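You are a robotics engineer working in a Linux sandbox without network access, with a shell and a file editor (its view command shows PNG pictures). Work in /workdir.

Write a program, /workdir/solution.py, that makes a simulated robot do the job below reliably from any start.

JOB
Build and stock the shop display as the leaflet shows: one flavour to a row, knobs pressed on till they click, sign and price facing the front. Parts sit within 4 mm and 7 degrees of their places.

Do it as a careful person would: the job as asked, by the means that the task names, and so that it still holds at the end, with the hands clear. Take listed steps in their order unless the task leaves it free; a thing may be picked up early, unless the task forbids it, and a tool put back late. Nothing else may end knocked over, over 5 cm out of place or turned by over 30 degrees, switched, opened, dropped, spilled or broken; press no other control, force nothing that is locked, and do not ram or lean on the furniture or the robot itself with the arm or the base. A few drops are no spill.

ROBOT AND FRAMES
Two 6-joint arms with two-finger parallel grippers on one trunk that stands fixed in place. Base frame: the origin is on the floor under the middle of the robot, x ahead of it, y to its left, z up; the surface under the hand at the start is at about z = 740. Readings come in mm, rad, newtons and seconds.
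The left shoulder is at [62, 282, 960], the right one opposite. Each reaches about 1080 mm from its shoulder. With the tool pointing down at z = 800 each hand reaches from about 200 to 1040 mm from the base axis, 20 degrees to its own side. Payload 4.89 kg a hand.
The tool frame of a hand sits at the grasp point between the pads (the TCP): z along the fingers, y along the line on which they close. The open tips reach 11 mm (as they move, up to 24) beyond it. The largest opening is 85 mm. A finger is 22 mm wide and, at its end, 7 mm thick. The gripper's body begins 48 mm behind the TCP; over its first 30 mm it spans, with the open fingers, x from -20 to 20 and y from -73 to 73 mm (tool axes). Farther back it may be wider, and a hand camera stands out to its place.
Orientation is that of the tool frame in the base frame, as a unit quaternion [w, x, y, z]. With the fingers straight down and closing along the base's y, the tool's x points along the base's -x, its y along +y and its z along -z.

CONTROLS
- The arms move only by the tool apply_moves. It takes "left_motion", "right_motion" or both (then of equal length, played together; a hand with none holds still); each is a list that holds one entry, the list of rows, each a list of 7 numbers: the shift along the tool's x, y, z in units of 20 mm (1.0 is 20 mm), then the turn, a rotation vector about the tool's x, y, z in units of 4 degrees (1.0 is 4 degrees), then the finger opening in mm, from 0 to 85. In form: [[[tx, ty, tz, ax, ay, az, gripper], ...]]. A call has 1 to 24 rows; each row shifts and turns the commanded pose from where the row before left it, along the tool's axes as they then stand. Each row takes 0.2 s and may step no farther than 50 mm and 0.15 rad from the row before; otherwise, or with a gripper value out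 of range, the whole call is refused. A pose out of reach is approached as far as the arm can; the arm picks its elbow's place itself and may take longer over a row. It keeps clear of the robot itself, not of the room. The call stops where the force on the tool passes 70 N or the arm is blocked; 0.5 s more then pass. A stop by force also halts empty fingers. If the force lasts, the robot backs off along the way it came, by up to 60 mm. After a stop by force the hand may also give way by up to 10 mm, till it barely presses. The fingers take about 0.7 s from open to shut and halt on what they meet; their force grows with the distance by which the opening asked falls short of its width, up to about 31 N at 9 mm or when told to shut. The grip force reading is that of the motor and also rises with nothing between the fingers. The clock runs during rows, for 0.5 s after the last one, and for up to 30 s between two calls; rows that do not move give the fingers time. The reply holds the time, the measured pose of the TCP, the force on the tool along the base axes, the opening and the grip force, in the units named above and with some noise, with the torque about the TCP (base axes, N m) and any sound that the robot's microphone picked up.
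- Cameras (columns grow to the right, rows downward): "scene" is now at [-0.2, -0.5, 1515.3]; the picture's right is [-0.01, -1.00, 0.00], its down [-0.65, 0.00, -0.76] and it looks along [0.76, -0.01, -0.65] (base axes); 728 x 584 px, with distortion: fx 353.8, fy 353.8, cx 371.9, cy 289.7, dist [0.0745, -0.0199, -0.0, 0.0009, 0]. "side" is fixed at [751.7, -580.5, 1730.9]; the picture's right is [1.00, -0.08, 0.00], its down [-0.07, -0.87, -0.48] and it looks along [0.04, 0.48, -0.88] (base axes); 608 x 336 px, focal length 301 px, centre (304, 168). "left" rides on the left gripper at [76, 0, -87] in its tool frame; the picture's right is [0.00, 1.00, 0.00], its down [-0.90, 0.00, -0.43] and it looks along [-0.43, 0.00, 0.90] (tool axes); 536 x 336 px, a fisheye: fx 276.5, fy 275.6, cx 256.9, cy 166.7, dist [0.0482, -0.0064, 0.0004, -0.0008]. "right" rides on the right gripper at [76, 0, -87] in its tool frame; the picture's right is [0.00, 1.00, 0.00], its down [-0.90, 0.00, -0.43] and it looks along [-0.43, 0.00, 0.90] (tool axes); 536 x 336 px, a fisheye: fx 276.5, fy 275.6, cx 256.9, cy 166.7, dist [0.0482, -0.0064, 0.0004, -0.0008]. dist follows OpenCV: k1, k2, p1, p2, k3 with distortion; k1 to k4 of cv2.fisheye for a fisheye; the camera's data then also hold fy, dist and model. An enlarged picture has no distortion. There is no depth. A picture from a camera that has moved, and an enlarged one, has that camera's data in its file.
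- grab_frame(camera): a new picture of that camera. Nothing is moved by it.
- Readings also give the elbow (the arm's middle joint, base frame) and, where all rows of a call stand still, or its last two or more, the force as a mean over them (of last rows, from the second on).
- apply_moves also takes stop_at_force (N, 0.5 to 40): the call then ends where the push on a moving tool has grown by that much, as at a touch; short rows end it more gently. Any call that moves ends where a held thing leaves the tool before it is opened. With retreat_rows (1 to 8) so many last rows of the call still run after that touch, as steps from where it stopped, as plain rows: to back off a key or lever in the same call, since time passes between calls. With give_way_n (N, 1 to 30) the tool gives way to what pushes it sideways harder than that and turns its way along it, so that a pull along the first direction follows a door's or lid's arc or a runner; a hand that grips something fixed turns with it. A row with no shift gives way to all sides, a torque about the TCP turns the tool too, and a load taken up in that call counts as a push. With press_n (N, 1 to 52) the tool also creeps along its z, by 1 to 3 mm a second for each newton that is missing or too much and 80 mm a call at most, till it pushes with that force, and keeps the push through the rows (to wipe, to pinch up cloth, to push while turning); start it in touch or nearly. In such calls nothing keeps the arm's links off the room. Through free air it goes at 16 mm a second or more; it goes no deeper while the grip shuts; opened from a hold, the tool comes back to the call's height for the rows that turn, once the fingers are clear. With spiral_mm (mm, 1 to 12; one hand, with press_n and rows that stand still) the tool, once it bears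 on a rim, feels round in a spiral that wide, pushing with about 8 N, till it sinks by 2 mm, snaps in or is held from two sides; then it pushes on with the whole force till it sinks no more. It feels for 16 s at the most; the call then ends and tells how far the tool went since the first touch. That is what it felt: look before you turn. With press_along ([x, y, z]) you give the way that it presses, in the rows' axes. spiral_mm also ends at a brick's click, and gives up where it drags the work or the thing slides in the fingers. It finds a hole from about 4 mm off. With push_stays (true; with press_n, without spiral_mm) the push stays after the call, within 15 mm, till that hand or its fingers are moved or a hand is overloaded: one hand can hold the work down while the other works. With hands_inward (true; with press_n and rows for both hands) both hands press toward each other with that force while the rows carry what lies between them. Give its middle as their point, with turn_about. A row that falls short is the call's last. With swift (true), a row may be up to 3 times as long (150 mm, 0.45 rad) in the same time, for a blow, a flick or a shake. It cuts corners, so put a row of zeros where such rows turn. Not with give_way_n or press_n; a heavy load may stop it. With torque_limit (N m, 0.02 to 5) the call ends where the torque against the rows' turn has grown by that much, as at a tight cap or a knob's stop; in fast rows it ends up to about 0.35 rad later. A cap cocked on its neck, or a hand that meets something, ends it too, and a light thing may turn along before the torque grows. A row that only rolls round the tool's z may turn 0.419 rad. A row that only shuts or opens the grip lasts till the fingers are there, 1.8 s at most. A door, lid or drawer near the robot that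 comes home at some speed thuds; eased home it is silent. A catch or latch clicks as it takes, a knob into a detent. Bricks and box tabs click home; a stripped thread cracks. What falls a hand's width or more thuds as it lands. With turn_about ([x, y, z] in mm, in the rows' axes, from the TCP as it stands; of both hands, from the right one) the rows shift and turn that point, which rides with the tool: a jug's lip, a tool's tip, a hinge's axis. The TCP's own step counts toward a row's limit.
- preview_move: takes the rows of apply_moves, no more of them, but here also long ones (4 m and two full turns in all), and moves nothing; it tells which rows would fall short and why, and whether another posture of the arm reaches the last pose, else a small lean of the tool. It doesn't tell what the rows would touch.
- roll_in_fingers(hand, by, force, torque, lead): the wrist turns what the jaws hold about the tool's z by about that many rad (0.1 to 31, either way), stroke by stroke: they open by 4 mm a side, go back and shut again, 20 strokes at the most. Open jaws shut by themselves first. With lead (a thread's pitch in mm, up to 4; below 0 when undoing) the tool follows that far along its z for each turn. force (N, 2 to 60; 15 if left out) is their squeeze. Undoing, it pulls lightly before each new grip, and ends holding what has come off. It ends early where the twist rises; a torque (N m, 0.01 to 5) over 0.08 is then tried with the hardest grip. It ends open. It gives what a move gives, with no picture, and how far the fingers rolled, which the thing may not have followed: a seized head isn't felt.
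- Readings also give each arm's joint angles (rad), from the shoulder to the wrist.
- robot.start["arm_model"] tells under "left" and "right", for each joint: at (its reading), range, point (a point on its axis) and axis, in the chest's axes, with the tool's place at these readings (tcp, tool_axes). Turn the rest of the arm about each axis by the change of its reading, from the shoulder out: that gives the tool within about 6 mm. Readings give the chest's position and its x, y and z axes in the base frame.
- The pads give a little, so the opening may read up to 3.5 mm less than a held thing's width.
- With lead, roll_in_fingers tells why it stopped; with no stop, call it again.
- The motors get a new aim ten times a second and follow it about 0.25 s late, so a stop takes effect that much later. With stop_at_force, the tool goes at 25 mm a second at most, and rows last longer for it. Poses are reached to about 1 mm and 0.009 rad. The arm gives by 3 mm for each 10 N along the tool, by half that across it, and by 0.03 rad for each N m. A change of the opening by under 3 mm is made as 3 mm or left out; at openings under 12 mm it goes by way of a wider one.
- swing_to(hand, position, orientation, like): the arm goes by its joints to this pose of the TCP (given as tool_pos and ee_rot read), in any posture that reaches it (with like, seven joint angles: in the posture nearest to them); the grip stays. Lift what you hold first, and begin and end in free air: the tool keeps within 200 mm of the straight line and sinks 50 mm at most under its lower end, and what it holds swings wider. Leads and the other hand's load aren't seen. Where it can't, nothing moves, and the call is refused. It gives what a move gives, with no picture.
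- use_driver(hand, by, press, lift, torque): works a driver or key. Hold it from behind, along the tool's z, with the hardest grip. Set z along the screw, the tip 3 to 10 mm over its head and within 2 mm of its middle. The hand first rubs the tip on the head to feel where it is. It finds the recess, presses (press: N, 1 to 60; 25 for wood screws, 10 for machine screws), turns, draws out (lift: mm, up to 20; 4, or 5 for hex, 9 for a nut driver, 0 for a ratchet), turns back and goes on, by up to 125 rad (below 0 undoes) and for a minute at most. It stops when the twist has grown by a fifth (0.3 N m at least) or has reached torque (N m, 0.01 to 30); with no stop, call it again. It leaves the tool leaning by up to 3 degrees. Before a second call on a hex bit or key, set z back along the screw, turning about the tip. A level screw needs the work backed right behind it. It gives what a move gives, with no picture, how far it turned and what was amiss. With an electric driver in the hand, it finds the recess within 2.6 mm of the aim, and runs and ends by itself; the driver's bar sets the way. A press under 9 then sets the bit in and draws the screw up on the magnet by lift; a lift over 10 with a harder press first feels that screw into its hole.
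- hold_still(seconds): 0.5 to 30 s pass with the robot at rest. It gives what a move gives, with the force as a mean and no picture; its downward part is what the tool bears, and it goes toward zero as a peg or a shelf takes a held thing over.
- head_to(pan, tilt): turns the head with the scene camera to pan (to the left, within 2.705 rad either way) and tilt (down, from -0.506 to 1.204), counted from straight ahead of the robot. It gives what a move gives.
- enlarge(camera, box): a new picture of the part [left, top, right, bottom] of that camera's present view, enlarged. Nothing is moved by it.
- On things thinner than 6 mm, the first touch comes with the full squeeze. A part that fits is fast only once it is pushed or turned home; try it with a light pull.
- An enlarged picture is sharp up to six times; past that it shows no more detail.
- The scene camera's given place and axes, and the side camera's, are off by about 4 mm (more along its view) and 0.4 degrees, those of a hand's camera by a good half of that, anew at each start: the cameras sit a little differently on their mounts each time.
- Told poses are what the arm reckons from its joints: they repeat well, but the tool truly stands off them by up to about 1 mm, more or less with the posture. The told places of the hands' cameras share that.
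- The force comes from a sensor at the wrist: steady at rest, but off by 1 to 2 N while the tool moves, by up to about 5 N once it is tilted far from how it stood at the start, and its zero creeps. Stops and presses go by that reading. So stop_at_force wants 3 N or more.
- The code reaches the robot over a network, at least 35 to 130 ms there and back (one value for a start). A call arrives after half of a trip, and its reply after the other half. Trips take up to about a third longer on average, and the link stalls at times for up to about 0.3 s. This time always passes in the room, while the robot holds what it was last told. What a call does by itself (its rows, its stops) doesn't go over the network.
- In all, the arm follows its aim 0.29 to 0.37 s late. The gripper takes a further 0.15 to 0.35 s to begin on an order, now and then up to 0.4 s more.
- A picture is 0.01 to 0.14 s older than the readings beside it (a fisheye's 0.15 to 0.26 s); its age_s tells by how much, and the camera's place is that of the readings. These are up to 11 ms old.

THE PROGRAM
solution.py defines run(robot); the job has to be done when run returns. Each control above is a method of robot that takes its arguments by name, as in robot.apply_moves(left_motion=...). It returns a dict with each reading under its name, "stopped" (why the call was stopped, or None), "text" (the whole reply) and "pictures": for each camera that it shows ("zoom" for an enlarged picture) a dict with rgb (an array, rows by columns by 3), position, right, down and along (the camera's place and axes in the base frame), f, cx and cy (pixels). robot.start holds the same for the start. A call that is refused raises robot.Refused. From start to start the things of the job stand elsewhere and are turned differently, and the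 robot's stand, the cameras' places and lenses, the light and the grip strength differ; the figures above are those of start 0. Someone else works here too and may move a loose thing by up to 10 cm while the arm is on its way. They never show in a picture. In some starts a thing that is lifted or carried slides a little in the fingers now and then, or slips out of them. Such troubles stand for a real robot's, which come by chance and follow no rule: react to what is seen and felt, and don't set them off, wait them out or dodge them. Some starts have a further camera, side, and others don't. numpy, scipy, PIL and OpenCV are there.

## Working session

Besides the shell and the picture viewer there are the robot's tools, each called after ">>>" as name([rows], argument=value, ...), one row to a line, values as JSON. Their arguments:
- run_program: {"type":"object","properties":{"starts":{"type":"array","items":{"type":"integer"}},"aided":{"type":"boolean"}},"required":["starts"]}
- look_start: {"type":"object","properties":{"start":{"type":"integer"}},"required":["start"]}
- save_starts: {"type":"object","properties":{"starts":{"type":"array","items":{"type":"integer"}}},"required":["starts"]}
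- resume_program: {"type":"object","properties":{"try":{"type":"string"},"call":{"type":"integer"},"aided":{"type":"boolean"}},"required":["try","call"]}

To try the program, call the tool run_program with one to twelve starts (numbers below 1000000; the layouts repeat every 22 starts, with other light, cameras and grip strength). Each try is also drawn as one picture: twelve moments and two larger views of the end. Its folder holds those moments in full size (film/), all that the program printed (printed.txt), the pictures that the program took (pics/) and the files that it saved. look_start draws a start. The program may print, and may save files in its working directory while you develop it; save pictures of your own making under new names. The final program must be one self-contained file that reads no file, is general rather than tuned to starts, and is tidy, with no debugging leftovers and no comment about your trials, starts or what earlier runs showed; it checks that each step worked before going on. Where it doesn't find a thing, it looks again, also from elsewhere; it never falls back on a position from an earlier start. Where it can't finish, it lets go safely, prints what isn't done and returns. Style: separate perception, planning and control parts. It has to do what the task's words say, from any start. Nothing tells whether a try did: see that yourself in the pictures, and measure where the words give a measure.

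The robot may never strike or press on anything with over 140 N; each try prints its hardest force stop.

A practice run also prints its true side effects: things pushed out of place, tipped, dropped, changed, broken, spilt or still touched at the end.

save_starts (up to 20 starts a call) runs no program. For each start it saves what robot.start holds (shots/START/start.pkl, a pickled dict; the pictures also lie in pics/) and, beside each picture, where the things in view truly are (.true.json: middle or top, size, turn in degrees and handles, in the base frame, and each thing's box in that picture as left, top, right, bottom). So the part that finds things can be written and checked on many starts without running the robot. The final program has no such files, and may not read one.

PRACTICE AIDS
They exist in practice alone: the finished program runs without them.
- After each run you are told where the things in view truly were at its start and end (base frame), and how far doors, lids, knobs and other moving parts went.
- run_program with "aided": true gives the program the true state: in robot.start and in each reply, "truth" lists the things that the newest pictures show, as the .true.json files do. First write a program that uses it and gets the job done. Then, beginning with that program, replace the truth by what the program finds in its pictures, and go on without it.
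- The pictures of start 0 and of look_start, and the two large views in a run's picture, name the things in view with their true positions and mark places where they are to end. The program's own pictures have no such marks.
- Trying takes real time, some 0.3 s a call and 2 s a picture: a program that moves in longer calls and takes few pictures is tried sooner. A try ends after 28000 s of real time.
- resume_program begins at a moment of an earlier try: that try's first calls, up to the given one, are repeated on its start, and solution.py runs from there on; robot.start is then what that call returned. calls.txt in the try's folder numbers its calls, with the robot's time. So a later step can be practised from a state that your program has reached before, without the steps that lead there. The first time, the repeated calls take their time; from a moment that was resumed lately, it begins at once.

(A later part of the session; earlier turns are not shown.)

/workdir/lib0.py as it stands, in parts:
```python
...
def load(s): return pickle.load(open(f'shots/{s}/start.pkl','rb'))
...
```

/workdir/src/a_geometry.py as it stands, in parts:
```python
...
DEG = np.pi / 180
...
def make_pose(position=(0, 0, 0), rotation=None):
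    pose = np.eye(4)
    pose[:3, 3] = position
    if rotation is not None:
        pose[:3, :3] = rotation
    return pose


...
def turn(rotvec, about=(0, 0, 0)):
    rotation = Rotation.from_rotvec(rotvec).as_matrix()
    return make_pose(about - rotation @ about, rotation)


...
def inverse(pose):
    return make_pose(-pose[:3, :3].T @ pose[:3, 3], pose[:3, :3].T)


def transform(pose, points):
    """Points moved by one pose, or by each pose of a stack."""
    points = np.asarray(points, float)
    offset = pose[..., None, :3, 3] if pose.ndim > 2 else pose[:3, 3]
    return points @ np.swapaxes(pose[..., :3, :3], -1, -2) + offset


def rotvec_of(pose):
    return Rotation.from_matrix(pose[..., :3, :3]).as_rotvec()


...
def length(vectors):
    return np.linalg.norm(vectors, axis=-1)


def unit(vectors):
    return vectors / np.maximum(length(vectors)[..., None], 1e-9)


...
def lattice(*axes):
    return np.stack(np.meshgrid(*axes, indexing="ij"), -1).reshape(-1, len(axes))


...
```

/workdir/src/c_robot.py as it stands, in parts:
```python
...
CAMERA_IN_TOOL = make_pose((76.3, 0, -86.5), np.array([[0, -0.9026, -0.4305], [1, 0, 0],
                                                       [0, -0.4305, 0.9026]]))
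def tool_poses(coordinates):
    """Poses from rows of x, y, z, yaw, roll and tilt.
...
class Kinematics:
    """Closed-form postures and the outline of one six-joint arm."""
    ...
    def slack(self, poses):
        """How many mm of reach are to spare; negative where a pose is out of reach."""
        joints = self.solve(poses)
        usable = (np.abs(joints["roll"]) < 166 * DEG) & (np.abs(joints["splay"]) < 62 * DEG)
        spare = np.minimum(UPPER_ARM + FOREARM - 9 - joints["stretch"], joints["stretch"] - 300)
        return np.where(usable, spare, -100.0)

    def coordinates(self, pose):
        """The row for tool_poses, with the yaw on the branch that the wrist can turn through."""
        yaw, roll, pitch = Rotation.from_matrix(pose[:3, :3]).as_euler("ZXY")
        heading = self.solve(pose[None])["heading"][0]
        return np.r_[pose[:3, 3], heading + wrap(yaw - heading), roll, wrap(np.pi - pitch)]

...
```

```bash
cd /workdir; cat src/c_robot.py; cat /tmp/t.py | tail -60; cat lib0.py; cat mont.py; cat exp/base.py; cat solution.py
```

```text
# ======================================================================================
# Model of the robot
# ======================================================================================

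UPPER_ARM, FOREARM, WRIST_LINK, TOOL_LINK, SIDE_OFFSET = 425.0, 392.0, 100.0, 241.9, 134.0
FULL_OPENING = 85.0
PAD_HALF_WIDTH = 11.0
CAMERA_IN_TOOL = make_pose((76.3, 0, -86.5), np.array([[0, -0.9026, -0.4305], [1, 0, 0],
                                                       [0, -0.4305, 0.9026]]))


def tool_poses(coordinates):
    """Poses from rows of x, y, z, yaw, roll and tilt.

    With all angles zero the fingers point down and close along y.  Tilt leans them about
    the line on which they close, away from the hand's camera.
    """
    coordinates = np.asarray(coordinates, float)
    rows = coordinates.reshape(-1, 6)
    poses = np.tile(np.eye(4), (len(rows), 1, 1))
    poses[:, :3, 3] = rows[:, :3]
    angles = np.c_[rows[:, 3:5], np.pi - rows[:, 5]]
    poses[:, :3, :3] = Rotation.from_euler("ZXY", angles).as_matrix()
    return poses.reshape(coordinates.shape[:-1] + (4, 4))


def tip_reach(opening):
    """How far the finger tips stand beyond the tool point."""
    return 24.7 - 0.97 * (57 - np.sqrt(57 ** 2 - (opening / 2 - 5) ** 2))


def finger_solids(opening):
    tip, face = tip_reach(opening), opening / 2
    solids = []
    for side in (-1, 1):
        knuckle = (0, side * (face + 26), tip - 50)
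        elbow = (0, side * (58 + 0.08 * opening), -63 - 0.25 * opening)
        solids += [box((-11, 11), (side * face, side * (face + 7.5)), (tip - 37.5, tip)),
                   box((-8, 8), (side * (face + 7.5), side * (face + 14)), (tip - 40, tip - 6)),
                   bar((0, side * (face + 8), tip - 38), (0, side * 14, -80), 34, 12),
                   bar((0, side * (face + 10), tip - 43), (0, side * (face + 33), tip - 51), 28, 12),
                   bar(knuckle, elbow, 28, 13)]
    return solids


HAND_SOLIDS = [box((-20, 20), (-26, 26), (-75, -48)),
               box((-20, 20), (-43, 43), (-102, -66)),
               box((-55, -30), (-17, 17), (-120, -83)),
               bar((36, 0, -121), (72, 0, -104), 11),
               box((-13, 13), (-17, 17), (-13, 13)).moved(shift(82, 0, -100) @ turn(EY * -25 * DEG)),
               cylinder(0, 0, (-297, -100), 78)]


class Kinematics:
    """Closed-form postures and the outline of one six-joint arm."""

    def __init__(self, name, start):
        self.name = name
        self.inward = 1 if name == "right" else -1
        self.shoulder = np.add(start["chest position"], start["arm_model"][name]["point"][0])

    def solve(self, poses):
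        """The joints' centres and a few joint angles for a stack of tool poses."""
        along = poses[:, :3, 2]
        wrist = poses[:, :3, 3] - TOOL_LINK * along
        offset = wrist - self.shoulder
        distance = np.maximum(length(offset[:, :2]), SIDE_OFFSET + 1)
        heading = np.arctan2(offset[:, 1], offset[:, 0]) - self.inward * np.arcsin(SIDE_OFFSET / distance)
        ahead = np.stack([np.cos(heading), np.sin(heading), 0 * heading], -1)
        across = self.inward * np.cross(EZ, ahead)
        pitch = np.arctan2(dot(along, ahead), -along[:, 2])
        link = np.cos(pitch)[:, None] * ahead + np.sin(pitch)[:, None] * EZ
        forearm_end = wrist - WRIST_LINK * link - SIDE_OFFSET * across
        out, up = dot(forearm_end - self.shoulder, ahead), forearm_end[:, 2] - self.shoulder[2]
        stretch = np.hypot(out, up)
        cosine = (stretch ** 2 - UPPER_ARM ** 2 - FOREARM ** 2) / (2 * UPPER_ARM * FOREARM)
        bend = np.arccos(np.clip(cosine, -1, 1))
        lean = np.arctan2(out, up) - np.arctan2(FOREARM * np.sin(bend), UPPER_ARM + FOREARM * np.cos(bend))
        elbow = self.shoulder + UPPER_ARM * (np.sin(lean)[:, None] * ahead + np.cos(lean)[:, None] * EZ)
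        return dict(heading=heading, across=across, link=link, wrist=wrist, elbow=elbow,
                    forearm_end=forearm_end, stretch=stretch, splay=np.arcsin(dot(along, across)),
                    roll=np.arctan2(dot(poses[:, :3, 1], link), -dot(poses[:, :3, 0], link)))

    def slack(self, poses):
        """How many mm of reach are to spare; negative where a pose is out of reach."""
        joints = self.solve(poses)
        usable = (np.abs(joints["roll"]) < 166 * DEG) & (np.abs(joints["splay"]) < 62 * DEG)
        spare = np.minimum(UPPER_ARM + FOREARM - 9 - joints["stretch"], joints["stretch"] - 300)
        return np.where(usable, spare, -100.0)

    def coordinates(self, pose):
        """The row for tool_poses, with the yaw on the branch that the wrist can turn through."""
        yaw, roll, pitch = Rotation.from_matrix(pose[:3, :3]).as_euler("ZXY")
        heading = self.solve(pose[None])["heading"][0]
        return np.r_[pose[:3, 3], heading + wrap(yaw - heading), roll, wrap(np.pi - pitch)]

    def links(self, poses):
        """Start, end and radius of each link behind the hand."""
        joints = self.solve(poses)
        across, elbow, end = joints["across"], joints["elbow"], joints["forearm_end"]
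        return [(self.shoulder + 138 * across, elbow + 138 * across, 60),
                (elbow - 50 * across, elbow + 200 * across, 62),
                (elbow, end, 45),
                (end - 55 * across, end + SIDE_OFFSET * across, 42),
                (joints["wrist"] - (WRIST_LINK + 55) * joints["link"], joints["wrist"], 42)]

    def solids(self, pose, opening):
        hand = [solid.moved(pose) for solid in HAND_SOLIDS + finger_solids(opening)]
        return hand + [bar(a[0], b[0], 2 * radius) for a, b, radius in self.links(pose[None])]

    def link_spheres(self, poses):
        steps = np.linspace(0, 1, 6)[None, :, None]
        links = self.links(poses)[2:]
        centres = [a[:, None] + steps * (b - a)[:, None] for a, b, _ in links]
        return np.concatenate(centres, 1), np.repeat([radius + 4.0 for *_, radius in links], 6)
        forearm_end = wrist - WRIST_LINK * link - SIDE_OFFSET * across
        out, up = dot(forearm_end - self.shoulder, ahead), forearm_end[:, 2] - self.shoulder[2]
        stretch = np.hypot(out, up)
        cosine = (stretch ** 2 - UPPER_ARM ** 2 - FOREARM ** 2) / (2 * UPPER_ARM * FOREARM)
        bend = np.arccos(np.clip(cosine, -1, 1))
        lean = np.arctan2(out, up) - np.arctan2(FOREARM * np.sin(bend), UPPER_ARM + FOREARM * np.cos(bend))
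        elbow = self.shoulder + UPPER_ARM * (np.sin(lean)[:, None] * ahead + np.cos(lean)[:, None] * EZ)
        return dict(heading=heading, across=across, link=link, wrist=wrist, elbow=elbow,
                    forearm_end=forearm_end, stretch=stretch, splay=np.arcsin(dot(along, across)),
                    roll=np.arctan2(dot(poses[:, :3, 1], link), -dot(poses[:, :3, 0], link)))

    def slack(self, poses):
        """How many mm of reach are to spare; negative where a pose is out of reach."""
        joints = self.solve(poses)
        usable = (np.abs(joints["roll"]) < 166 * DEG) & (np.abs(joints["splay"]) < 62 * DEG)
        spare = np.minimum(UPPER_ARM + FOREARM - 9 - joints["stretch"], joints["stretch"] - 300)
        return np.where(usable, spare, -100.0)

    def coordinates(self, pose):
        """The row for tool_poses, with the yaw on the branch that the wrist can turn through."""
        yaw, roll, pitch = Rotation.from_matrix(pose[:3, :3]).as_euler("ZXY")
        heading = self.solve(pose[None])["heading"][0]
        return np.r_[pose[:3, 3], heading + wrap(yaw - heading), roll, wrap(np.pi - pitch)]

    def links(self, poses):
        """Start, end and radius of each link behind the hand."""
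        joints = self.solve(poses)
        across, elbow, end = joints["across"], joints["elbow"], joints["forearm_end"]
        return [(self.shoulder + 138 * across, elbow + 138 * across, 60),
                (elbow - 50 * across, elbow + 200 * across, 62),
                (elbow, end, 45),
                (end - 55 * across, end + SIDE_OFFSET * across, 42),
                (joints["wrist"] - (WRIST_LINK + 55) * joints["link"], joints["wrist"], 42)]

    def solids(self, pose, opening):
        hand = [solid.moved(pose) for solid in HAND_SOLIDS + finger_solids(opening)]
        return hand + [bar(a[0], b[0], 2 * radius) for a, b, radius in self.links(pose[None])]

    def link_spheres(self, poses):
        steps = np.linspace(0, 1, 6)[None, :, None]
        links = self.links(poses)[2:]
        centres = [a[:, None] + steps * (b - a)[:, None] for a, b, _ in links]
        return np.concatenate(centres, 1), np.repeat([radius + 4.0 for *_, radius in links], 6)
from lib0 import *
d=load(0)
eye=np.array([0,0,1510.])
pts=lattice(np.arange(600,1130,25.),np.arange(-750,620,25.),[760.])
for h in ('right','left'):
    K=Kinematics(h,d); res=[]
    for x in range(200,760,50):
        for y in range(300,900,50):
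            for z in (1000,1100,1200,1300):
                P=tool_poses([x,-y*K.inward,z,0,0,0])
                if K.slack(P[None])[0]<20: continue
                res.append((hidden(K.solids(P,85),eye,pts).sum(),x,y,z))
    res.sort(); print(h,len(pts),[tuple(int(v) for v in r) for r in res[:40:2]]); print([tuple(int(v) for v in r) for r in res if r[1]>=500][:20])
p=d['pictures']['right']; C=make_pose(p['position'],np.c_[p['right'],p['down'],p['along']])
m=d['arm_model']['right']; T=make_pose(d['right_tool_pos'],np.array(m['tool_axes']).T)
print((inverse(T)@C).round(4))
print(sum(len(s.spheres()) for s in HAND_SOLIDS),sum(len(s.spheres()) for s in finger_solids(50)))
import pickle,json,numpy as np,cv2,glob
def load(s): return pickle.load(open(f'shots/{s}/start.pkl','rb'))
def truth(s):
    out={}
    for f in glob.glob(f'shots/{s}/pics/*.true.json'):
        for t in json.load(open(f))['things']:
            out[(t['name'],tuple(t['centre']))]=t
    return sorted(out.values(),key=lambda t:t['name'])
def pic(f):
    c=json.load(open(f.replace('.png','.json'))); c={k:(np.array(v) if isinstance(v,list) else v) for k,v in c.items()}
    c['rgb']=cv2.imread(f)[...,::-1].copy(); return c
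def proj(c,P):
    d=np.asarray(P,float)-c['position']; z=d@c['along']
    return np.stack([c['f']*(d@c['right'])/z+c['cx'],c['f']*(d@c['down'])/z+c['cy']],-1)
def plane(c,o,u,v,ur,vr,s=4):
    a=np.arange(ur[0],ur[1],1/s); b=np.arange(vr[0],vr[1],1/s)
    P=np.array(o,float)+a[None,:,None]*np.array(u)+b[:,None,None]*np.array(v)
    m=proj(c,P).astype(np.float32)
    im=cv2.remap(c['rgb'],m[...,0],m[...,1],cv2.INTER_CUBIC)[...,::-1].copy()
    for x in range(int(np.ceil(ur[0]/10))*10,int(ur[1]),10):
        X=int((x-ur[0])*s); cv2.line(im,(X,0),(X,6),(0,255,255),1); cv2.putText(im,str(x),(X-8,16),0,0.3,(0,255,255))
    for y in range(int(np.ceil(vr[0]/10))*10,int(vr[1]),10):
        Y=int((y-vr[0])*s); cv2.line(im,(0,Y),(6,Y),(0,255,255),1); cv2.putText(im,str(y),(8,Y+3),0,0.3,(0,255,255))
    return im
import sys,cv2,numpy as np
def mont(files,out,cols=3,h=536):
    ims=[cv2.imread(f) if isinstance(f,str) else f for f in files]
    ims=[cv2.resize(i,(int(i.shape[1]*h/i.shape[0]),h),interpolation=cv2.INTER_AREA) for i in ims]
    w=max(i.shape[1] for i in ims)
    ims=[np.pad(i,((0,0),(0,w-i.shape[1]),(0,0))) for i in ims]
    while len(ims)%cols: ims.append(ims[0]*0)
    cv2.imwrite(out,np.vstack([np.hstack(ims[i:i+cols]) for i in range(0,len(ims),cols)]))
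if __name__=='__main__': mont(sys.argv[3:],'/workdir/pics/m.png',int(sys.argv[1]),int(sys.argv[2]))
import numpy as np, cv2, time, pickle
from scipy.spatial.transform import Rotation as Rot
def q2R(q): return Rot.from_quat([q[1],q[2],q[3],q[0]]).as_matrix()
def R2q(R):
    x,y,z,w=Rot.from_matrix(R).as_quat(); return [float(w),float(x),float(y),float(z)]
def Rz(a): return Rot.from_rotvec([0,0,a]).as_matrix()
def Ry(a): return Rot.from_rotvec([0,a,0]).as_matrix()
def Rx(a): return Rot.from_rotvec([a,0,0]).as_matrix()
DOWN=np.diag([-1.,1,-1])
D=np.pi/180
def ori(yaw,tilt=0): return Rz(yaw*D)@DOWN@Ry(-tilt*D)
def ik(hand,p,R):
    s=1 if hand=='right' else -1
    W=np.array(p)-241.9*R[:,2]-np.array([60,-420*s,960])
    d=np.hypot(W[0],W[1])
    if d<140: return None
    a=np.arctan2(W[1],W[0])-s*np.arcsin(134/d)
    u=np.array([np.cos(a),np.sin(a),0]); v=np.array([-u[1],u[0],0]); z=R[:,2]
    phi=np.arctan2(z@u,-z[2])
    d5=np.cos(phi)*u+np.array([0,0,np.sin(phi)])
    r=W@u-100*np.cos(phi); h=W[2]-100*np.sin(phi)
    c=(r*r+h*h-425**2-392**2)/(2*425*392)
    if abs(c)>1: return None
    q3=np.arccos(c); q2=np.arctan2(r,h)-np.arctan2(392*np.sin(q3),425+392*np.cos(q3))
    q5=np.pi/2-s*np.arcsin(z@v)
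    q6=s*np.arctan2(-(R[:,1]@d5),-(R[:,0]@d5))*-1
    return np.array([s*a,q2,0,q3,phi+q2+q3,q5,q6])
class Arm:
    def __init__(s,robot,hand):
        s.r=robot; s.h=hand; s.g=85; s.upd(robot.start)
    def upd(s,r):
        s.last=r; s.p=np.array(r[s.h+'_tool_pos']); s.R=q2R(r[s.h+'_ee_rot']); s.f=np.array(r[s.h+'_wrist_force']); s.gap=r[s.h+'_finger_gap']; s.q=np.array(r[s.h+'_joint angles'])
    def rows(s,p,R,step=40,ang=0.13,p0=None,R0=None):
        p0=s.p if p0 is None else p0; R0=s.R if R0 is None else R0
        rv=Rot.from_matrix(R0.T@R).as_rotvec(); d=np.array(p)-p0
        n=max(1,int(np.ceil(max(np.linalg.norm(d)/step,np.linalg.norm(rv)/ang))))
        out=[]
        for i in range(n):
            Ri=R0@Rot.from_rotvec(rv*i/n).as_matrix()
            out.append([*(Ri.T@d/n/20),*(rv/n/(4*D)),s.g])
        return [[float(x) for x in r] for r in out]
    def go(s,p,R=None,g=None,step=40,hold=0,**k):
        R=s.R if R is None else R
        if g is not None: s.g=g
        rows=s.rows(p,R,step)+[[0,0,0,0,0,0,s.g]]*hold
        while rows:
            t=time.time()
            r=s.r.apply_moves(**{s.h+'_motion':[rows[:24]]},**k); rows=rows[24:]
            s.upd(r)
            if r['stopped']: break
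        print('go',s.h,np.round(p,1),'err',np.round(s.p-p,1),np.round(Rot.from_matrix(s.R@R.T).as_rotvec()/D,2),'F',s.f,'gap',s.gap,r[s.h+'_finger_force'],'t',r['clock'],r['stopped'],list(r['pictures']),'%.1fs'%(time.time()-t))
        return r
    def grip(s,g):
        s.g=g; r=s.r.apply_moves(**{s.h+'_motion':[[[0,0,0,0,0,0,g]]]}); s.upd(r); print('grip',g,s.gap,r[s.h+'_finger_force'],s.f,r['clock']); return r
import numpy as np, cv2, time, pickle
from scipy.spatial.transform import Rotation as Rot
def q2R(q): return Rot.from_quat([q[1],q[2],q[3],q[0]]).as_matrix()
def R2q(R):
    x,y,z,w=Rot.from_matrix(R).as_quat(); return [float(w),float(x),float(y),float(z)]
def Rz(a): return Rot.from_rotvec([0,0,a]).as_matrix()
def Ry(a): return Rot.from_rotvec([0,a,0]).as_matrix()
def Rx(a): return Rot.from_rotvec([a,0,0]).as_matrix()
DOWN=np.diag([-1.,1,-1])
D=np.pi/180
def ori(yaw,tilt=0): return Rz(yaw*D)@DOWN@Ry(-tilt*D)
def ik(hand,p,R):
    s=1 if hand=='right' else -1
    W=np.array(p)-241.9*R[:,2]-np.array([60,-420*s,960])
    d=np.hypot(W[0],W[1])
    if d<140: return None
    a=np.arctan2(W[1],W[0])-s*np.arcsin(134/d)
    u=np.array([np.cos(a),np.sin(a),0]); v=np.array([-u[1],u[0],0]); z=R[:,2]
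    phi=np.arctan2(z@u,-z[2])
    d5=np.cos(phi)*u+np.array([0,0,np.sin(phi)])
    r=W@u-100*np.cos(phi); h=W[2]-100*np.sin(phi)
    c=(r*r+h*h-425**2-392**2)/(2*425*392)
    if abs(c)>1: return None
    q3=np.arccos(c); q2=np.arctan2(r,h)-np.arctan2(392*np.sin(q3),425+392*np.cos(q3))
    q5=np.pi/2-s*np.arcsin(z@v)
    q6=s*np.arctan2(-(R[:,1]@d5),-(R[:,0]@d5))*-1
    return np.array([s*a,q2,0,q3,phi+q2+q3,q5,q6])
class Arm:
    def __init__(s,robot,hand):
        s.r=robot; s.h=hand; s.g=85; s.upd(robot.start)
    def upd(s,r):
        s.last=r; s.p=np.array(r[s.h+'_tool_pos']); s.R=q2R(r[s.h+'_ee_rot']); s.f=np.array(r[s.h+'_wrist_force']); s.gap=r[s.h+'_finger_gap']; s.q=np.array(r[s.h+'_joint angles'])
    def rows(s,p,R,step=40,ang=0.13,p0=None,R0=None):
        p0=s.p if p0 is None else p0; R0=s.R if R0 is None else R0
        rv=Rot.from_matrix(R0.T@R).as_rotvec(); d=np.array(p)-p0
        n=max(1,int(np.ceil(max(np.linalg.norm(d)/step,np.linalg.norm(rv)/ang))))
        out=[]
        for i in range(n):
            Ri=R0@Rot.from_rotvec(rv*i/n).as_matrix()
            out.append([*(Ri.T@d/n/20),*(rv/n/(4*D)),s.g])
        return [[float(x) for x in r] for r in out]
    def go(s,p,R=None,g=None,step=40,hold=0,**k):
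        R=s.R if R is None else R
        if g is not None: s.g=g
        rows=s.rows(p,R,step)+[[0,0,0,0,0,0,s.g]]*hold
        while rows:
            t=time.time()
            r=s.r.apply_moves(**{s.h+'_motion':[rows[:24]]},**k); rows=rows[24:]
            s.upd(r)
            if r['stopped']: break
        print('go',s.h,np.round(p,1),'err',np.round(s.p-p,1),np.round(Rot.from_matrix(s.R@R.T).as_rotvec()/D,2),'F',s.f,'gap',s.gap,r[s.h+'_finger_force'],'t',r['clock'],r['stopped'],list(r['pictures']),'%.1fs'%(time.time()-t))
        return r
    def grip(s,g):
        s.g=g; r=s.r.apply_moves(**{s.h+'_motion':[[[0,0,0,0,0,0,g]]]}); s.upd(r); print('grip',g,s.gap,r[s.h+'_finger_force'],s.f,r['clock']); return r
def run(robot):
    L=Arm(robot,'left')
    def go(p,R=None,**k):
        R=L.R if R is None else R
        if 'g' in k: L.g=k.pop('g')
        rows=L.rows(p,R,k.pop('step',30))+[[0,0,0,0,0,0,L.g]]*k.pop('hold',0)
        while rows:
            r=robot.apply_moves(left_motion=[rows[:24]],**k); rows=rows[24:]; L.upd(r)
            if r['stopped']: break
        extra=[l for l in r['text'].split('\n') if 'sound' in l or 'hear' in l or 'micro' in l]
        if r['stopped'] or extra: print('   t',r['clock'],L.p,L.gap,L.f,r['stopped'],extra)
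        return r
    tubs=[t for t in robot.start['truth'] if 'tub' in t['name'] and np.hypot(t['centre'][0]-60,t['centre'][1]-420)<880]
    last={}
    for n in range(14):
        t=tubs[n%len(tubs)]; c=np.array(t['centre'][:2]+[0.])
        go(c+[0,0,900],ori(0),g=72)
        r=robot.enlarge(camera='left',box=[160,60,360,260])
        near=[u for u in r.get('truth',[]) if u['name']==t['name']]
        if near:
            u=min(near,key=lambda u:np.hypot(*(np.array(u['centre'][:2])-c[:2])))
            d=np.hypot(*(np.array(u['centre'][:2])-c[:2]))
            if d>4:
                print(n,'moved',c,u); t['centre']=u['centre']; 
                if u['tilt']>10 or d>130: continue
                c=np.array(u['centre'][:2]+[0.]); go(c+[0,0,900],ori(0))
        r=go(c+[0,0,801],ori(0),stop_at_force=8)
        if r['stopped']: go(c+[0,0,900],ori(0)); print(n,'blocked'); continue
        r=go(L.p,ori(0),g=0,hold=4); g0=L.gap; f0=r['left_finger_force']; t0=r['clock']
        if g0<40: print(n,'missed',g0); go(c+[0,0,900],ori(0),g=72); continue
        ok=True
        for p in (c+[0,0,880],c+[-40,-150,880],c+[0,0,880]):
            r=go(p,ori(0))
            if r['stopped']: ok=False; break
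        r=robot.enlarge(camera='left',box=[190,110,330,250]); u=[u for u in r.get('truth',[]) if u['name']==t['name']]
        u=min(u,key=lambda u:np.linalg.norm(np.array(u['centre'])-L.p)) if u else None
        print(n,'t',t0,'gap',g0,L.gap,f0,'rel',u and (np.array(u['centre'])-L.p).round(1),u and u['tilt'])
        if not ok:
            time.sleep(3); robot.enlarge(camera='left',box=[100,0,436,336]); go([L.p[0],L.p[1],900],ori(0),g=72); tubs.remove(t)
            if not tubs: break
            continue
        go(c+[0,0,825],ori(0)); q=L.rows(c+[0,0,795],ori(0)); r=robot.apply_moves(left_motion=[q],stop_at_force=5); L.upd(r)
        go(L.p,ori(0),g=66,hold=3); go(c+[0,0,900],ori(0))
```

```bash
cd /workdir; python3 /tmp/t.py; ls runs runs/*; cat start0/pics/000_scene.json
```

```text
right 1210 [(0, 200, 300, 1300), (0, 200, 350, 1200), (0, 200, 400, 1100), (0, 200, 400, 1300), (0, 200, 750, 1300), (0, 200, 800, 1100), (0, 200, 800, 1300), (0, 200, 850, 1100), (0, 200, 850, 1300), (0, 250, 350, 1300), (0, 250, 400, 1300), (0, 250, 450, 1200), (0, 250, 500, 1100), (0, 250, 750, 1300), (0, 250, 800, 1100), (0, 250, 800, 1300), (0, 250, 850, 1100), (0, 250, 850, 1300), (0, 300, 350, 1300), (0, 300, 400, 1300)]
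[(0, 500, 300, 1200), (0, 500, 300, 1300), (0, 500, 350, 1200), (0, 500, 350, 1300), (0, 500, 400, 1200), (0, 500, 400, 1300), (0, 500, 450, 1200), (0, 500, 450, 1300), (0, 500, 500, 1100), (0, 500, 500, 1200), (0, 500, 500, 1300), (0, 500, 550, 1100), (0, 500, 550, 1200), (0, 500, 550, 1300), (0, 500, 600, 1000), (0, 500, 600, 1100), (0, 500, 600, 1200), (0, 500, 600, 1300), (0, 500, 650, 1000), (0, 500, 650, 1100)]
left 1210 [(0, 200, 300, 1100), (0, 200, 300, 1300), (0, 200, 350, 1200), (0, 200, 400, 1100), (0, 200, 400, 1300), (0, 200, 700, 1300), (0, 200, 750, 1100), (0, 200, 750, 1300), (0, 200, 800, 1100), (0, 200, 800, 1300), (0, 200, 850, 1100), (0, 200, 850, 1300), (0, 250, 350, 1100), (0, 250, 350, 1300), (0, 250, 400, 1200), (0, 250, 450, 1100), (0, 250, 450, 1300), (0, 250, 500, 1200), (0, 250, 700, 1200), (0, 250, 750, 1000)]
[(0, 500, 300, 1200), (0, 500, 300, 1300), (0, 500, 350, 1200), (0, 500, 350, 1300), (0, 500, 400, 1100), (0, 500, 400, 1200), (0, 500, 400, 1300), (0, 500, 450, 1100), (0, 500, 450, 1200), (0, 500, 450, 1300), (0, 500, 500, 1000), (0, 500, 500, 1100), (0, 500, 500, 1200), (0, 500, 500, 1300), (0, 500, 550, 1000), (0, 500, 550, 1100), (0, 500, 550, 1200), (0, 500, 550, 1300), (0, 500, 600, 1000), (0, 500, 600, 1100)]
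[[ 8.000e-04 -9.026e-01 -4.305e-01  7.640e+01]
 [ 1.000e+00  4.000e-04  1.200e-03 -7.310e-02]
 [-8.000e-04 -4.305e-01  9.026e-01 -8.630e+01]
 [ 0.000e+00  0.000e+00  0.000e+00  1.000e+00]]
106 268
runs:
003_start0
004_start0
005_start0
006_start0
007_start0
008_start1
008_start2
008_start3
008_start4
008_start5
008_start6
008_start7
008_start8

runs/003_start0:
calls.txt
film
film.png
pics
printed.txt
solution.py

runs/004_start0:
calls.txt
film
film.png
pics
printed.txt
solution.py

runs/005_start0:
calls.txt
film
film.png
pics
printed.txt
solution.py

runs/006_start0:
calls.txt
film
film.png
pics
printed.txt
solution.py

runs/007_start0:
calls.txt
film
film.png
pics
poses.pkl
printed.txt
solution.py

runs/008_start1:
calls.txt
film
film.png
pics
printed.txt
solution.py

runs/008_start2:
calls.txt
film
film.png
pics
printed.txt
solution.py

runs/008_start3:
calls.txt
film
film.png
pics
printed.txt
solution.py

runs/008_start4:
calls.txt
film
film.png
pics
printed.txt
solution.py

runs/008_start5:
calls.txt
film
film.png
pics
printed.txt
solution.py

runs/008_start6:
calls.txt
film
film.png
pics
printed.txt
solution.py

runs/008_start7:
calls.txt
film
film.png
pics
printed.txt
solution.py

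runs/008_start8:
calls.txt
film
film.png
pics
printed.txt
solution.py
{"position": [-0.2, -0.5, 1515.3], "right": [-0.007, -1.0, 0.0], "down": [-0.6454, 0.0045, -0.7639], "along": [0.7638, -0.0053, -0.6454], "f": 353.8, "cx": 371.9, "cy": 289.7, "fy": 353.8, "dist": [0.0745, -0.0199, -0.0, 0.0009, 0], "model": "radial", "age_s": 0.098}
```

View /workdir/start0/pics/000_scene.png

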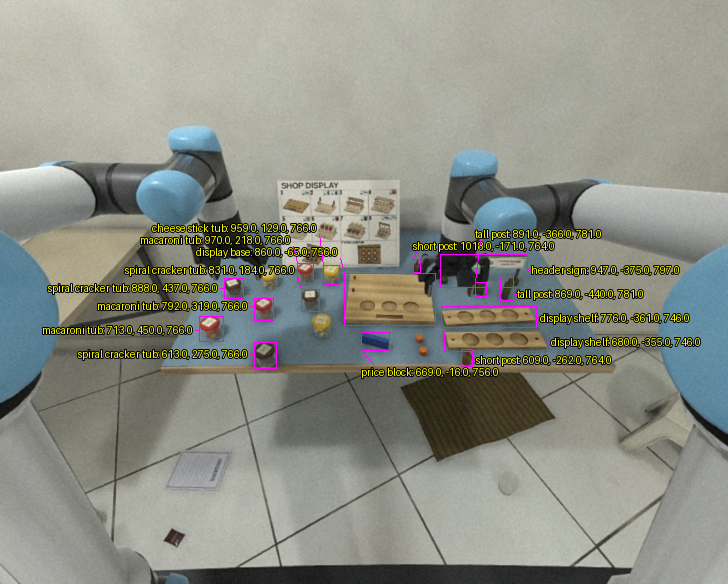

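```bash
cd /workdir
ls runs/007_start0/pics | head -8; cat runs/007_start0/pics/*zoom.json | head -c 900; echo; cat runs/007_start0/calls.txt | head -12 | cut -c1-200
python3 - <<'E'
from lib0 import *
for s in range(22):
    d=load(s); p=d['pictures']['scene']; q=d['pictures']['left']
    print(s,p['position'],np.round(p['along'],2),p['f'],p['cx'],p['cy'],p['rgb'].shape,q['f'],q['cx'],q['cy'],q['rgb'].shape,d['chest position'],d['left_tool_pos'])
print(d.keys(), p.keys())
E
```

```text
000_left.json
000_left.png
000_right.json
000_right.png
000_scene.json
000_scene.png
000_side.json
000_side.png
{"position": [559.5, 440.2, 967.7], "right": [0.9999, 0.0062, -0.0103], "down": [0.0103, 0.001, 0.9999], "along": [0.0061, -1.0, 0.0009], "f": 607.5, "cx": 259.5, "cy": 258.9, "age_s": 0.24}{"position": [559.5, 440.2, 967.7], "right": [0.9999, 0.0062, -0.0103], "down": [0.0103, 0.001, 0.9999], "along": [0.0061, -1.0, 0.0009], "f": 1424.8, "cx": 267.2, "cy": 466.2, "age_s": 0.216}{"position": [559.5, 440.1, 967.7], "right": [0.9999, 0.0061, -0.0103], "down": [0.0103, 0.001, 0.9999], "along": [0.006, -1.0, 0.001], "f": 607.5, "cx": 259.5, "cy": 258.9, "age_s": 0.216}{"position": [559.5, 440.1, 967.7], "right": [0.9999, 0.0061, -0.0103], "down": [0.0103, 0.001, 0.9999], "along": [0.006, -1.0, 0.0009], "f": 1424.8, "cx": 267.2, "cy": 466.2, "age_s": 0.216}{"position": [559.5, 440.1, 967.7], "right": [0.9999, 0.0061, -0.0103], "down": [0.0103, 0.001, 0.9999], "along": [0.006, -1.0, 0.001], "f
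1 2.4 s apply_moves
2 6.5 s apply_moves
3 9.2 s apply_moves
4 9.3 s enlarge
5 9.5 s enlarge
6 13.8 s apply_moves
7 13.9 s enlarge
8 14.0 s enlarge
9 16.0 s apply_moves
10 16.1 s enlarge
11 16.2 s enlarge
12 18.2 s apply_moves
0 [-2.0000e-01 -5.0000e-01  1.5153e+03] [ 0.76 -0.01 -0.65] 353.8 371.9 289.7 (584, 728, 3) 276.5 256.9 166.7 (336, 536, 3) [0.1, 0.0, 960.0] [627.7, 293.2, 1027.9]
1 [  -3.5  -11.8 1510.3] [ 0.72 -0.1  -0.69] 309.8 371.9 289.7 (584, 728, 3) 276.5 256.9 166.7 (336, 536, 3) [-0.1, 0.2, 960.0] [530.4, 179.8, 1074.7]
2 [-1.0500e+01  9.0000e-01  1.4981e+03] [ 0.61  0.01 -0.79] 270.1 371.9 289.7 (584, 728, 3) 276.5 256.9 166.7 (336, 536, 3) [-0.0, -0.0, 959.8] [659.2, 304.4, 986.0]
3 [  -4.2  -18.9 1511.6] [ 0.72 -0.17 -0.68] 298.4 371.9 289.7 (584, 728, 3) 276.5 256.9 166.7 (336, 536, 3) [-0.0, -0.1, 960.0] [635.7, 209.3, 1086.6]
4 [   2.3    4.2 1521.5] [ 0.81  0.04 -0.59] 325.4 371.9 289.7 (584, 728, 3) 276.5 256.9 166.7 (336, 536, 3) [-0.1, -0.1, 960.0] [596.4, 290.5, 1075.3]
5 [  -5.4  -11.2 1506.8] [ 0.69 -0.1  -0.72] 319.0 371.9 289.7 (584, 728, 3) 276.5 256.9 166.7 (336, 536, 3) [0.1, -0.2, 960.0] [652.7, 284.0, 1081.0]
6 [   4.6    2.8 1527.9] [ 0.85  0.03 -0.53] 280.9 371.9 289.7 (584, 728, 3) 276.5 256.9 166.7 (336, 536, 3) [-0.1, -0.3, 960.1] [645.6, 287.4, 1045.4]
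7 [  -3.8  -13.2 1510.1] [ 0.71 -0.11 -0.69] 341.8 371.9 289.7 (584, 728, 3) 276.5 256.9 166.7 (336, 536, 3) [-0.2, -0.0, 960.0] [582.6, 279.5, 1043.8]
8 [  -3.4   -2.6 1508.8] [ 0.71 -0.02 -0.7 ] 325.2 371.9 289.7 (584, 728, 3) 276.5 256.9 166.7 (336, 536, 3) [-0.1, -0.1, 960.0] [551.8, 302.9, 1001.2]
9 [  -2.8   -6.5 1510.4] [ 0.72 -0.06 -0.69] 364.5 371.9 289.7 (584, 728, 3) 276.5 256.9 166.7 (336, 536, 3) [0.1, -0.0, 960.0] [692.5, 303.3, 1036.6]
10 [  -5.   -10.4 1507.2] [ 0.69 -0.09 -0.72] 326.8 371.9 289.7 (584, 728, 3) 276.5 256.9 166.7 (336, 536, 3) [-0.1, 0.1, 960.0] [519.5, 210.9, 1068.0]
11 [  -2.2   -3.5 1511.1] [ 0.73 -0.03 -0.68] 287.7 371.9 289.7 (584, 728, 3) 276.5 256.9 166.7 (336, 536, 3) [0.0, -0.1, 960.1] [652.9, 217.5, 994.1]
12 [  -2.2   -1.7 1511.2] [ 0.73 -0.02 -0.68] 274.0 371.9 289.7 (584, 728, 3) 276.5 256.9 166.7 (336, 536, 3) [0.1, 0.1, 959.9] [664.0, 401.5, 1045.6]
13 [  -3.     6.  1510.1] [ 0.72  0.05 -0.69] 353.2 371.9 289.7 (584, 728, 3) 276.5 256.9 166.7 (336, 536, 3) [0.1, 0.1, 960.1] [701.0, 377.6, 999.3]
14 [   4.5   -3.5 1527.5] [ 0.85 -0.03 -0.53] 269.1 371.9 289.7 (584, 728, 3) 276.5 256.9 166.7 (336, 536, 3) [0.0, 0.1, 959.9] [505.9, 241.6, 1055.6]
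15 [-2.7000e+00 -4.0000e-01  1.5101e+03] [ 0.72 -0.   -0.69] 279.9 371.9 289.7 (584, 728, 3) 276.5 256.9 166.7 (336, 536, 3) [-0.2, 0.1, 959.9] [655.5, 442.8, 1014.3]
16 [  -3.    -5.7 1510. ] [ 0.72 -0.05 -0.69] 319.8 371.9 289.7 (584, 728, 3) 276.5 256.9 166.7 (336, 536, 3) [-0.2, -0.1, 960.0] [665.8, 301.9, 990.6]
17 [ 9.0000e-01 -1.6000e+00  1.5178e+03] [ 0.78 -0.01 -0.62] 348.8 371.9 289.7 (584, 728, 3) 276.5 256.9 166.7 (336, 536, 3) [-0.0, 0.1, 959.9] [616.2, 369.5, 1023.9]
18 [  -3.6   -9.2 1509.4] [ 0.71 -0.08 -0.7 ] 320.6 371.9 289.7 (584, 728, 3) 276.5 256.9 166.7 (336, 536, 3) [0.0, -0.0, 959.9] [659.0, 255.0, 1056.3]
19 [  -2.3   -9.2 1511.9] [ 0.73 -0.08 -0.68] 286.0 371.9 289.7 (584, 728, 3) 276.5 256.9 166.7 (336, 536, 3) [0.1, 0.2, 960.0] [570.4, 317.5, 1000.7]
20 [  -2.8   -6.9 1510.5] [ 0.72 -0.06 -0.69] 310.2 371.9 289.7 (584, 728, 3) 276.5 256.9 166.7 (336, 536, 3) [-0.1, -0.0, 960.0] [620.3, 271.9, 1001.4]
21 [-1.3000e+00  5.9000e+00  1.5133e+03] [ 0.75  0.05 -0.66] 368.4 371.9 289.7 (584, 728, 3) 276.5 256.9 166.7 (336, 536, 3) [0.1, -0.0, 960.0] [570.7, 322.0, 1002.7]
dict_keys(['stopped', 'text', 'clock', 'left_tool_pos', 'left_ee_rot', 'left_wrist_force', 'left_wrist_torque', 'left_finger_gap', 'left_finger_force', 'left_joint angles', 'left_elbow', 'right_tool_pos', 'right_ee_rot', 'right_wrist_force', 'right_wrist_torque', 'right_finger_gap', 'right_finger_force', 'right_joint angles', 'right_elbow', 'chest position', 'chest axes', 'head pan, tilt', 'pictures', 'arm_model']) dict_keys(['position', 'right', 'down', 'along', 'f', 'cx', 'cy', 'fy', 'dist', 'model', 'age_s', 'rgb'])
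```

View /workdir/runs/007_start0/film.png

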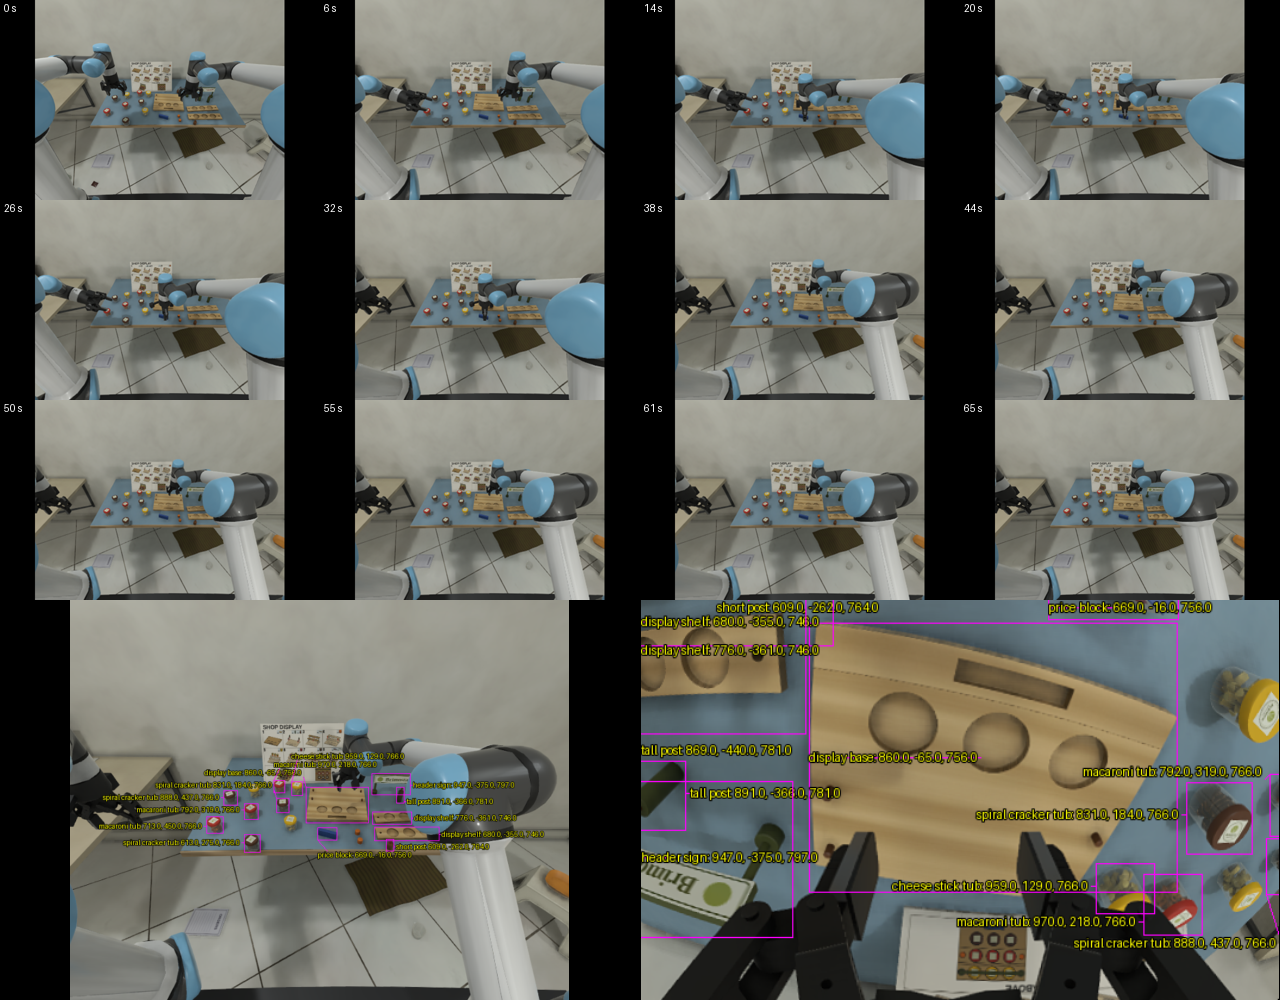

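```bash
cd /workdir; cat > exp/gather.py <<'E'

def quat_pose(p,q): return make_pose(p,Rotation.from_quat(np.roll(q,-1)).as_matrix())
class Arm:
    def __init__(s,robot,name):
        s.r=robot; s.name=name; s.k=Kinematics(name,robot.start); s.read(robot.start); s.cmd=s.pose; s.g=85
    def read(s,r): s.pose=quat_pose(r[s.name+'_tool_pos'],r[s.name+'_ee_rot'])
    def go(s,c):
        a=s.k.coordinates(s.cmd); c=np.array(c,float)
        n=int(max(length(c[:3]-a[:3])/42,np.abs(c[3:]-a[3:]).sum()/0.13))+1
        rows=[]
        for P in tool_poses(np.linspace(a,c,n+1)[1:]):
            d=inverse(s.cmd)@P; rows.append([*map(float,d[:3,3]/20),*map(float,rotvec_of(d)/(4*DEG)),s.g]); s.cmd=P
        rows+=[[0,0,0,0,0,0,s.g]]*2
        while rows:
            r=s.r.apply_moves(**{s.name+'_motion':[rows[:24]]}); rows=rows[24:]; s.read(r)
            if r['stopped']: print(r['stopped']); s.cmd=s.pose; break
def boxfor(pic,pose,pts,fish):
    q=transform(inverse(pose),pts); r=length(q[:,:2]); t=np.arctan2(r,q[:,2]); k=pic['dist']
    rr=t*(1+k[0]*t*t+k[1]*t**4) if fish else np.tan(t)*(1+k[0]*np.tan(t)**2+k[1]*np.tan(t)**4)
    px=unit(q[:,:2])*rr[:,None]*pic['f']+[pic['cx'],pic['cy']]; h,w=pic['rgb'].shape[:2]
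    return [int(v) for v in np.r_[np.clip(px.min(0),0,[w,h]),np.clip(px.max(0),0,[w,h])]]
def run(robot):
    import pickle
    A={n:Arm(robot,n) for n in('left','right')}; log=[]
    for a in A.values(): a.go([500,-600*a.k.inward,1050,0,0,0])
    p=robot.start['pictures']['scene']; S=make_pose(p['position'],np.c_[p['right'],p['down'],p['along']])
    def shot(cam,b,tag):
        r=robot.enlarge(camera=cam,box=b); z=dict(r['pictures']['zoom']); z['rgb']=cv2.imencode('.png',z['rgb'])[1]
        log.append(dict(cam=cam,tag=tag,box=b,pic=z,tools={n:(a.pose,a.g) for n,a in A.items()}))
    for y in (-480,-40,400):
        shot('scene',boxfor(p,S,lattice([560,1150],[y-250,y+250],[740,860]),False),'tile')
    b=[t for t in robot.start['truth'] if 'base' in t['name']][0]['centre']
    for n,a in A.items():
        s=a.k.inward
        for c in ([700,-400*s,1060,0,0,0],[900,-400*s,1050,0,0,12*DEG]):
            a.go(c); shot(n,[60,0,456,300],'over')
        for yaw,tilt in ((-55,0),(0,0),(55,0)):
            # camera 300 mm from the base, looking at it
            best=None
            for extra in range(0,40,2):
                R=tool_poses([0,0,0,(yaw+25*s)*DEG,0,0]); h=np.arctan2(b[1]+420*s,b[0]-60)
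                R=turn(np.array([np.sin(h),-np.cos(h),0])*extra*DEG)@R
                C=R@CAMERA_IN_TOOL; look=C[:3,:3]@unit(np.array([0,-0.2,1]))
                P=make_pose(np.array([b[0],b[1],760])-look*310-C[:3,3],R[:3,:3])
                if a.k.slack(P[None])[0]>10: best=P; break
            if best is None: print('noreach',n,yaw); continue
            a.go(a.k.coordinates(best))
            shot(n,boxfor(robot.start['pictures'][n],a.pose@CAMERA_IN_TOOL,lattice([b[0]-140,b[0]+140],[b[1]-150,b[1]+150],[760]),True),'base')
        a.go([500,-600*s,1050,0,0,0])
    pickle.dump(log,open('views.pkl','wb'))
E
cat src/a_geometry.py src/c_robot.py exp/gather.py > solution.py
```

```text
(no output)
```

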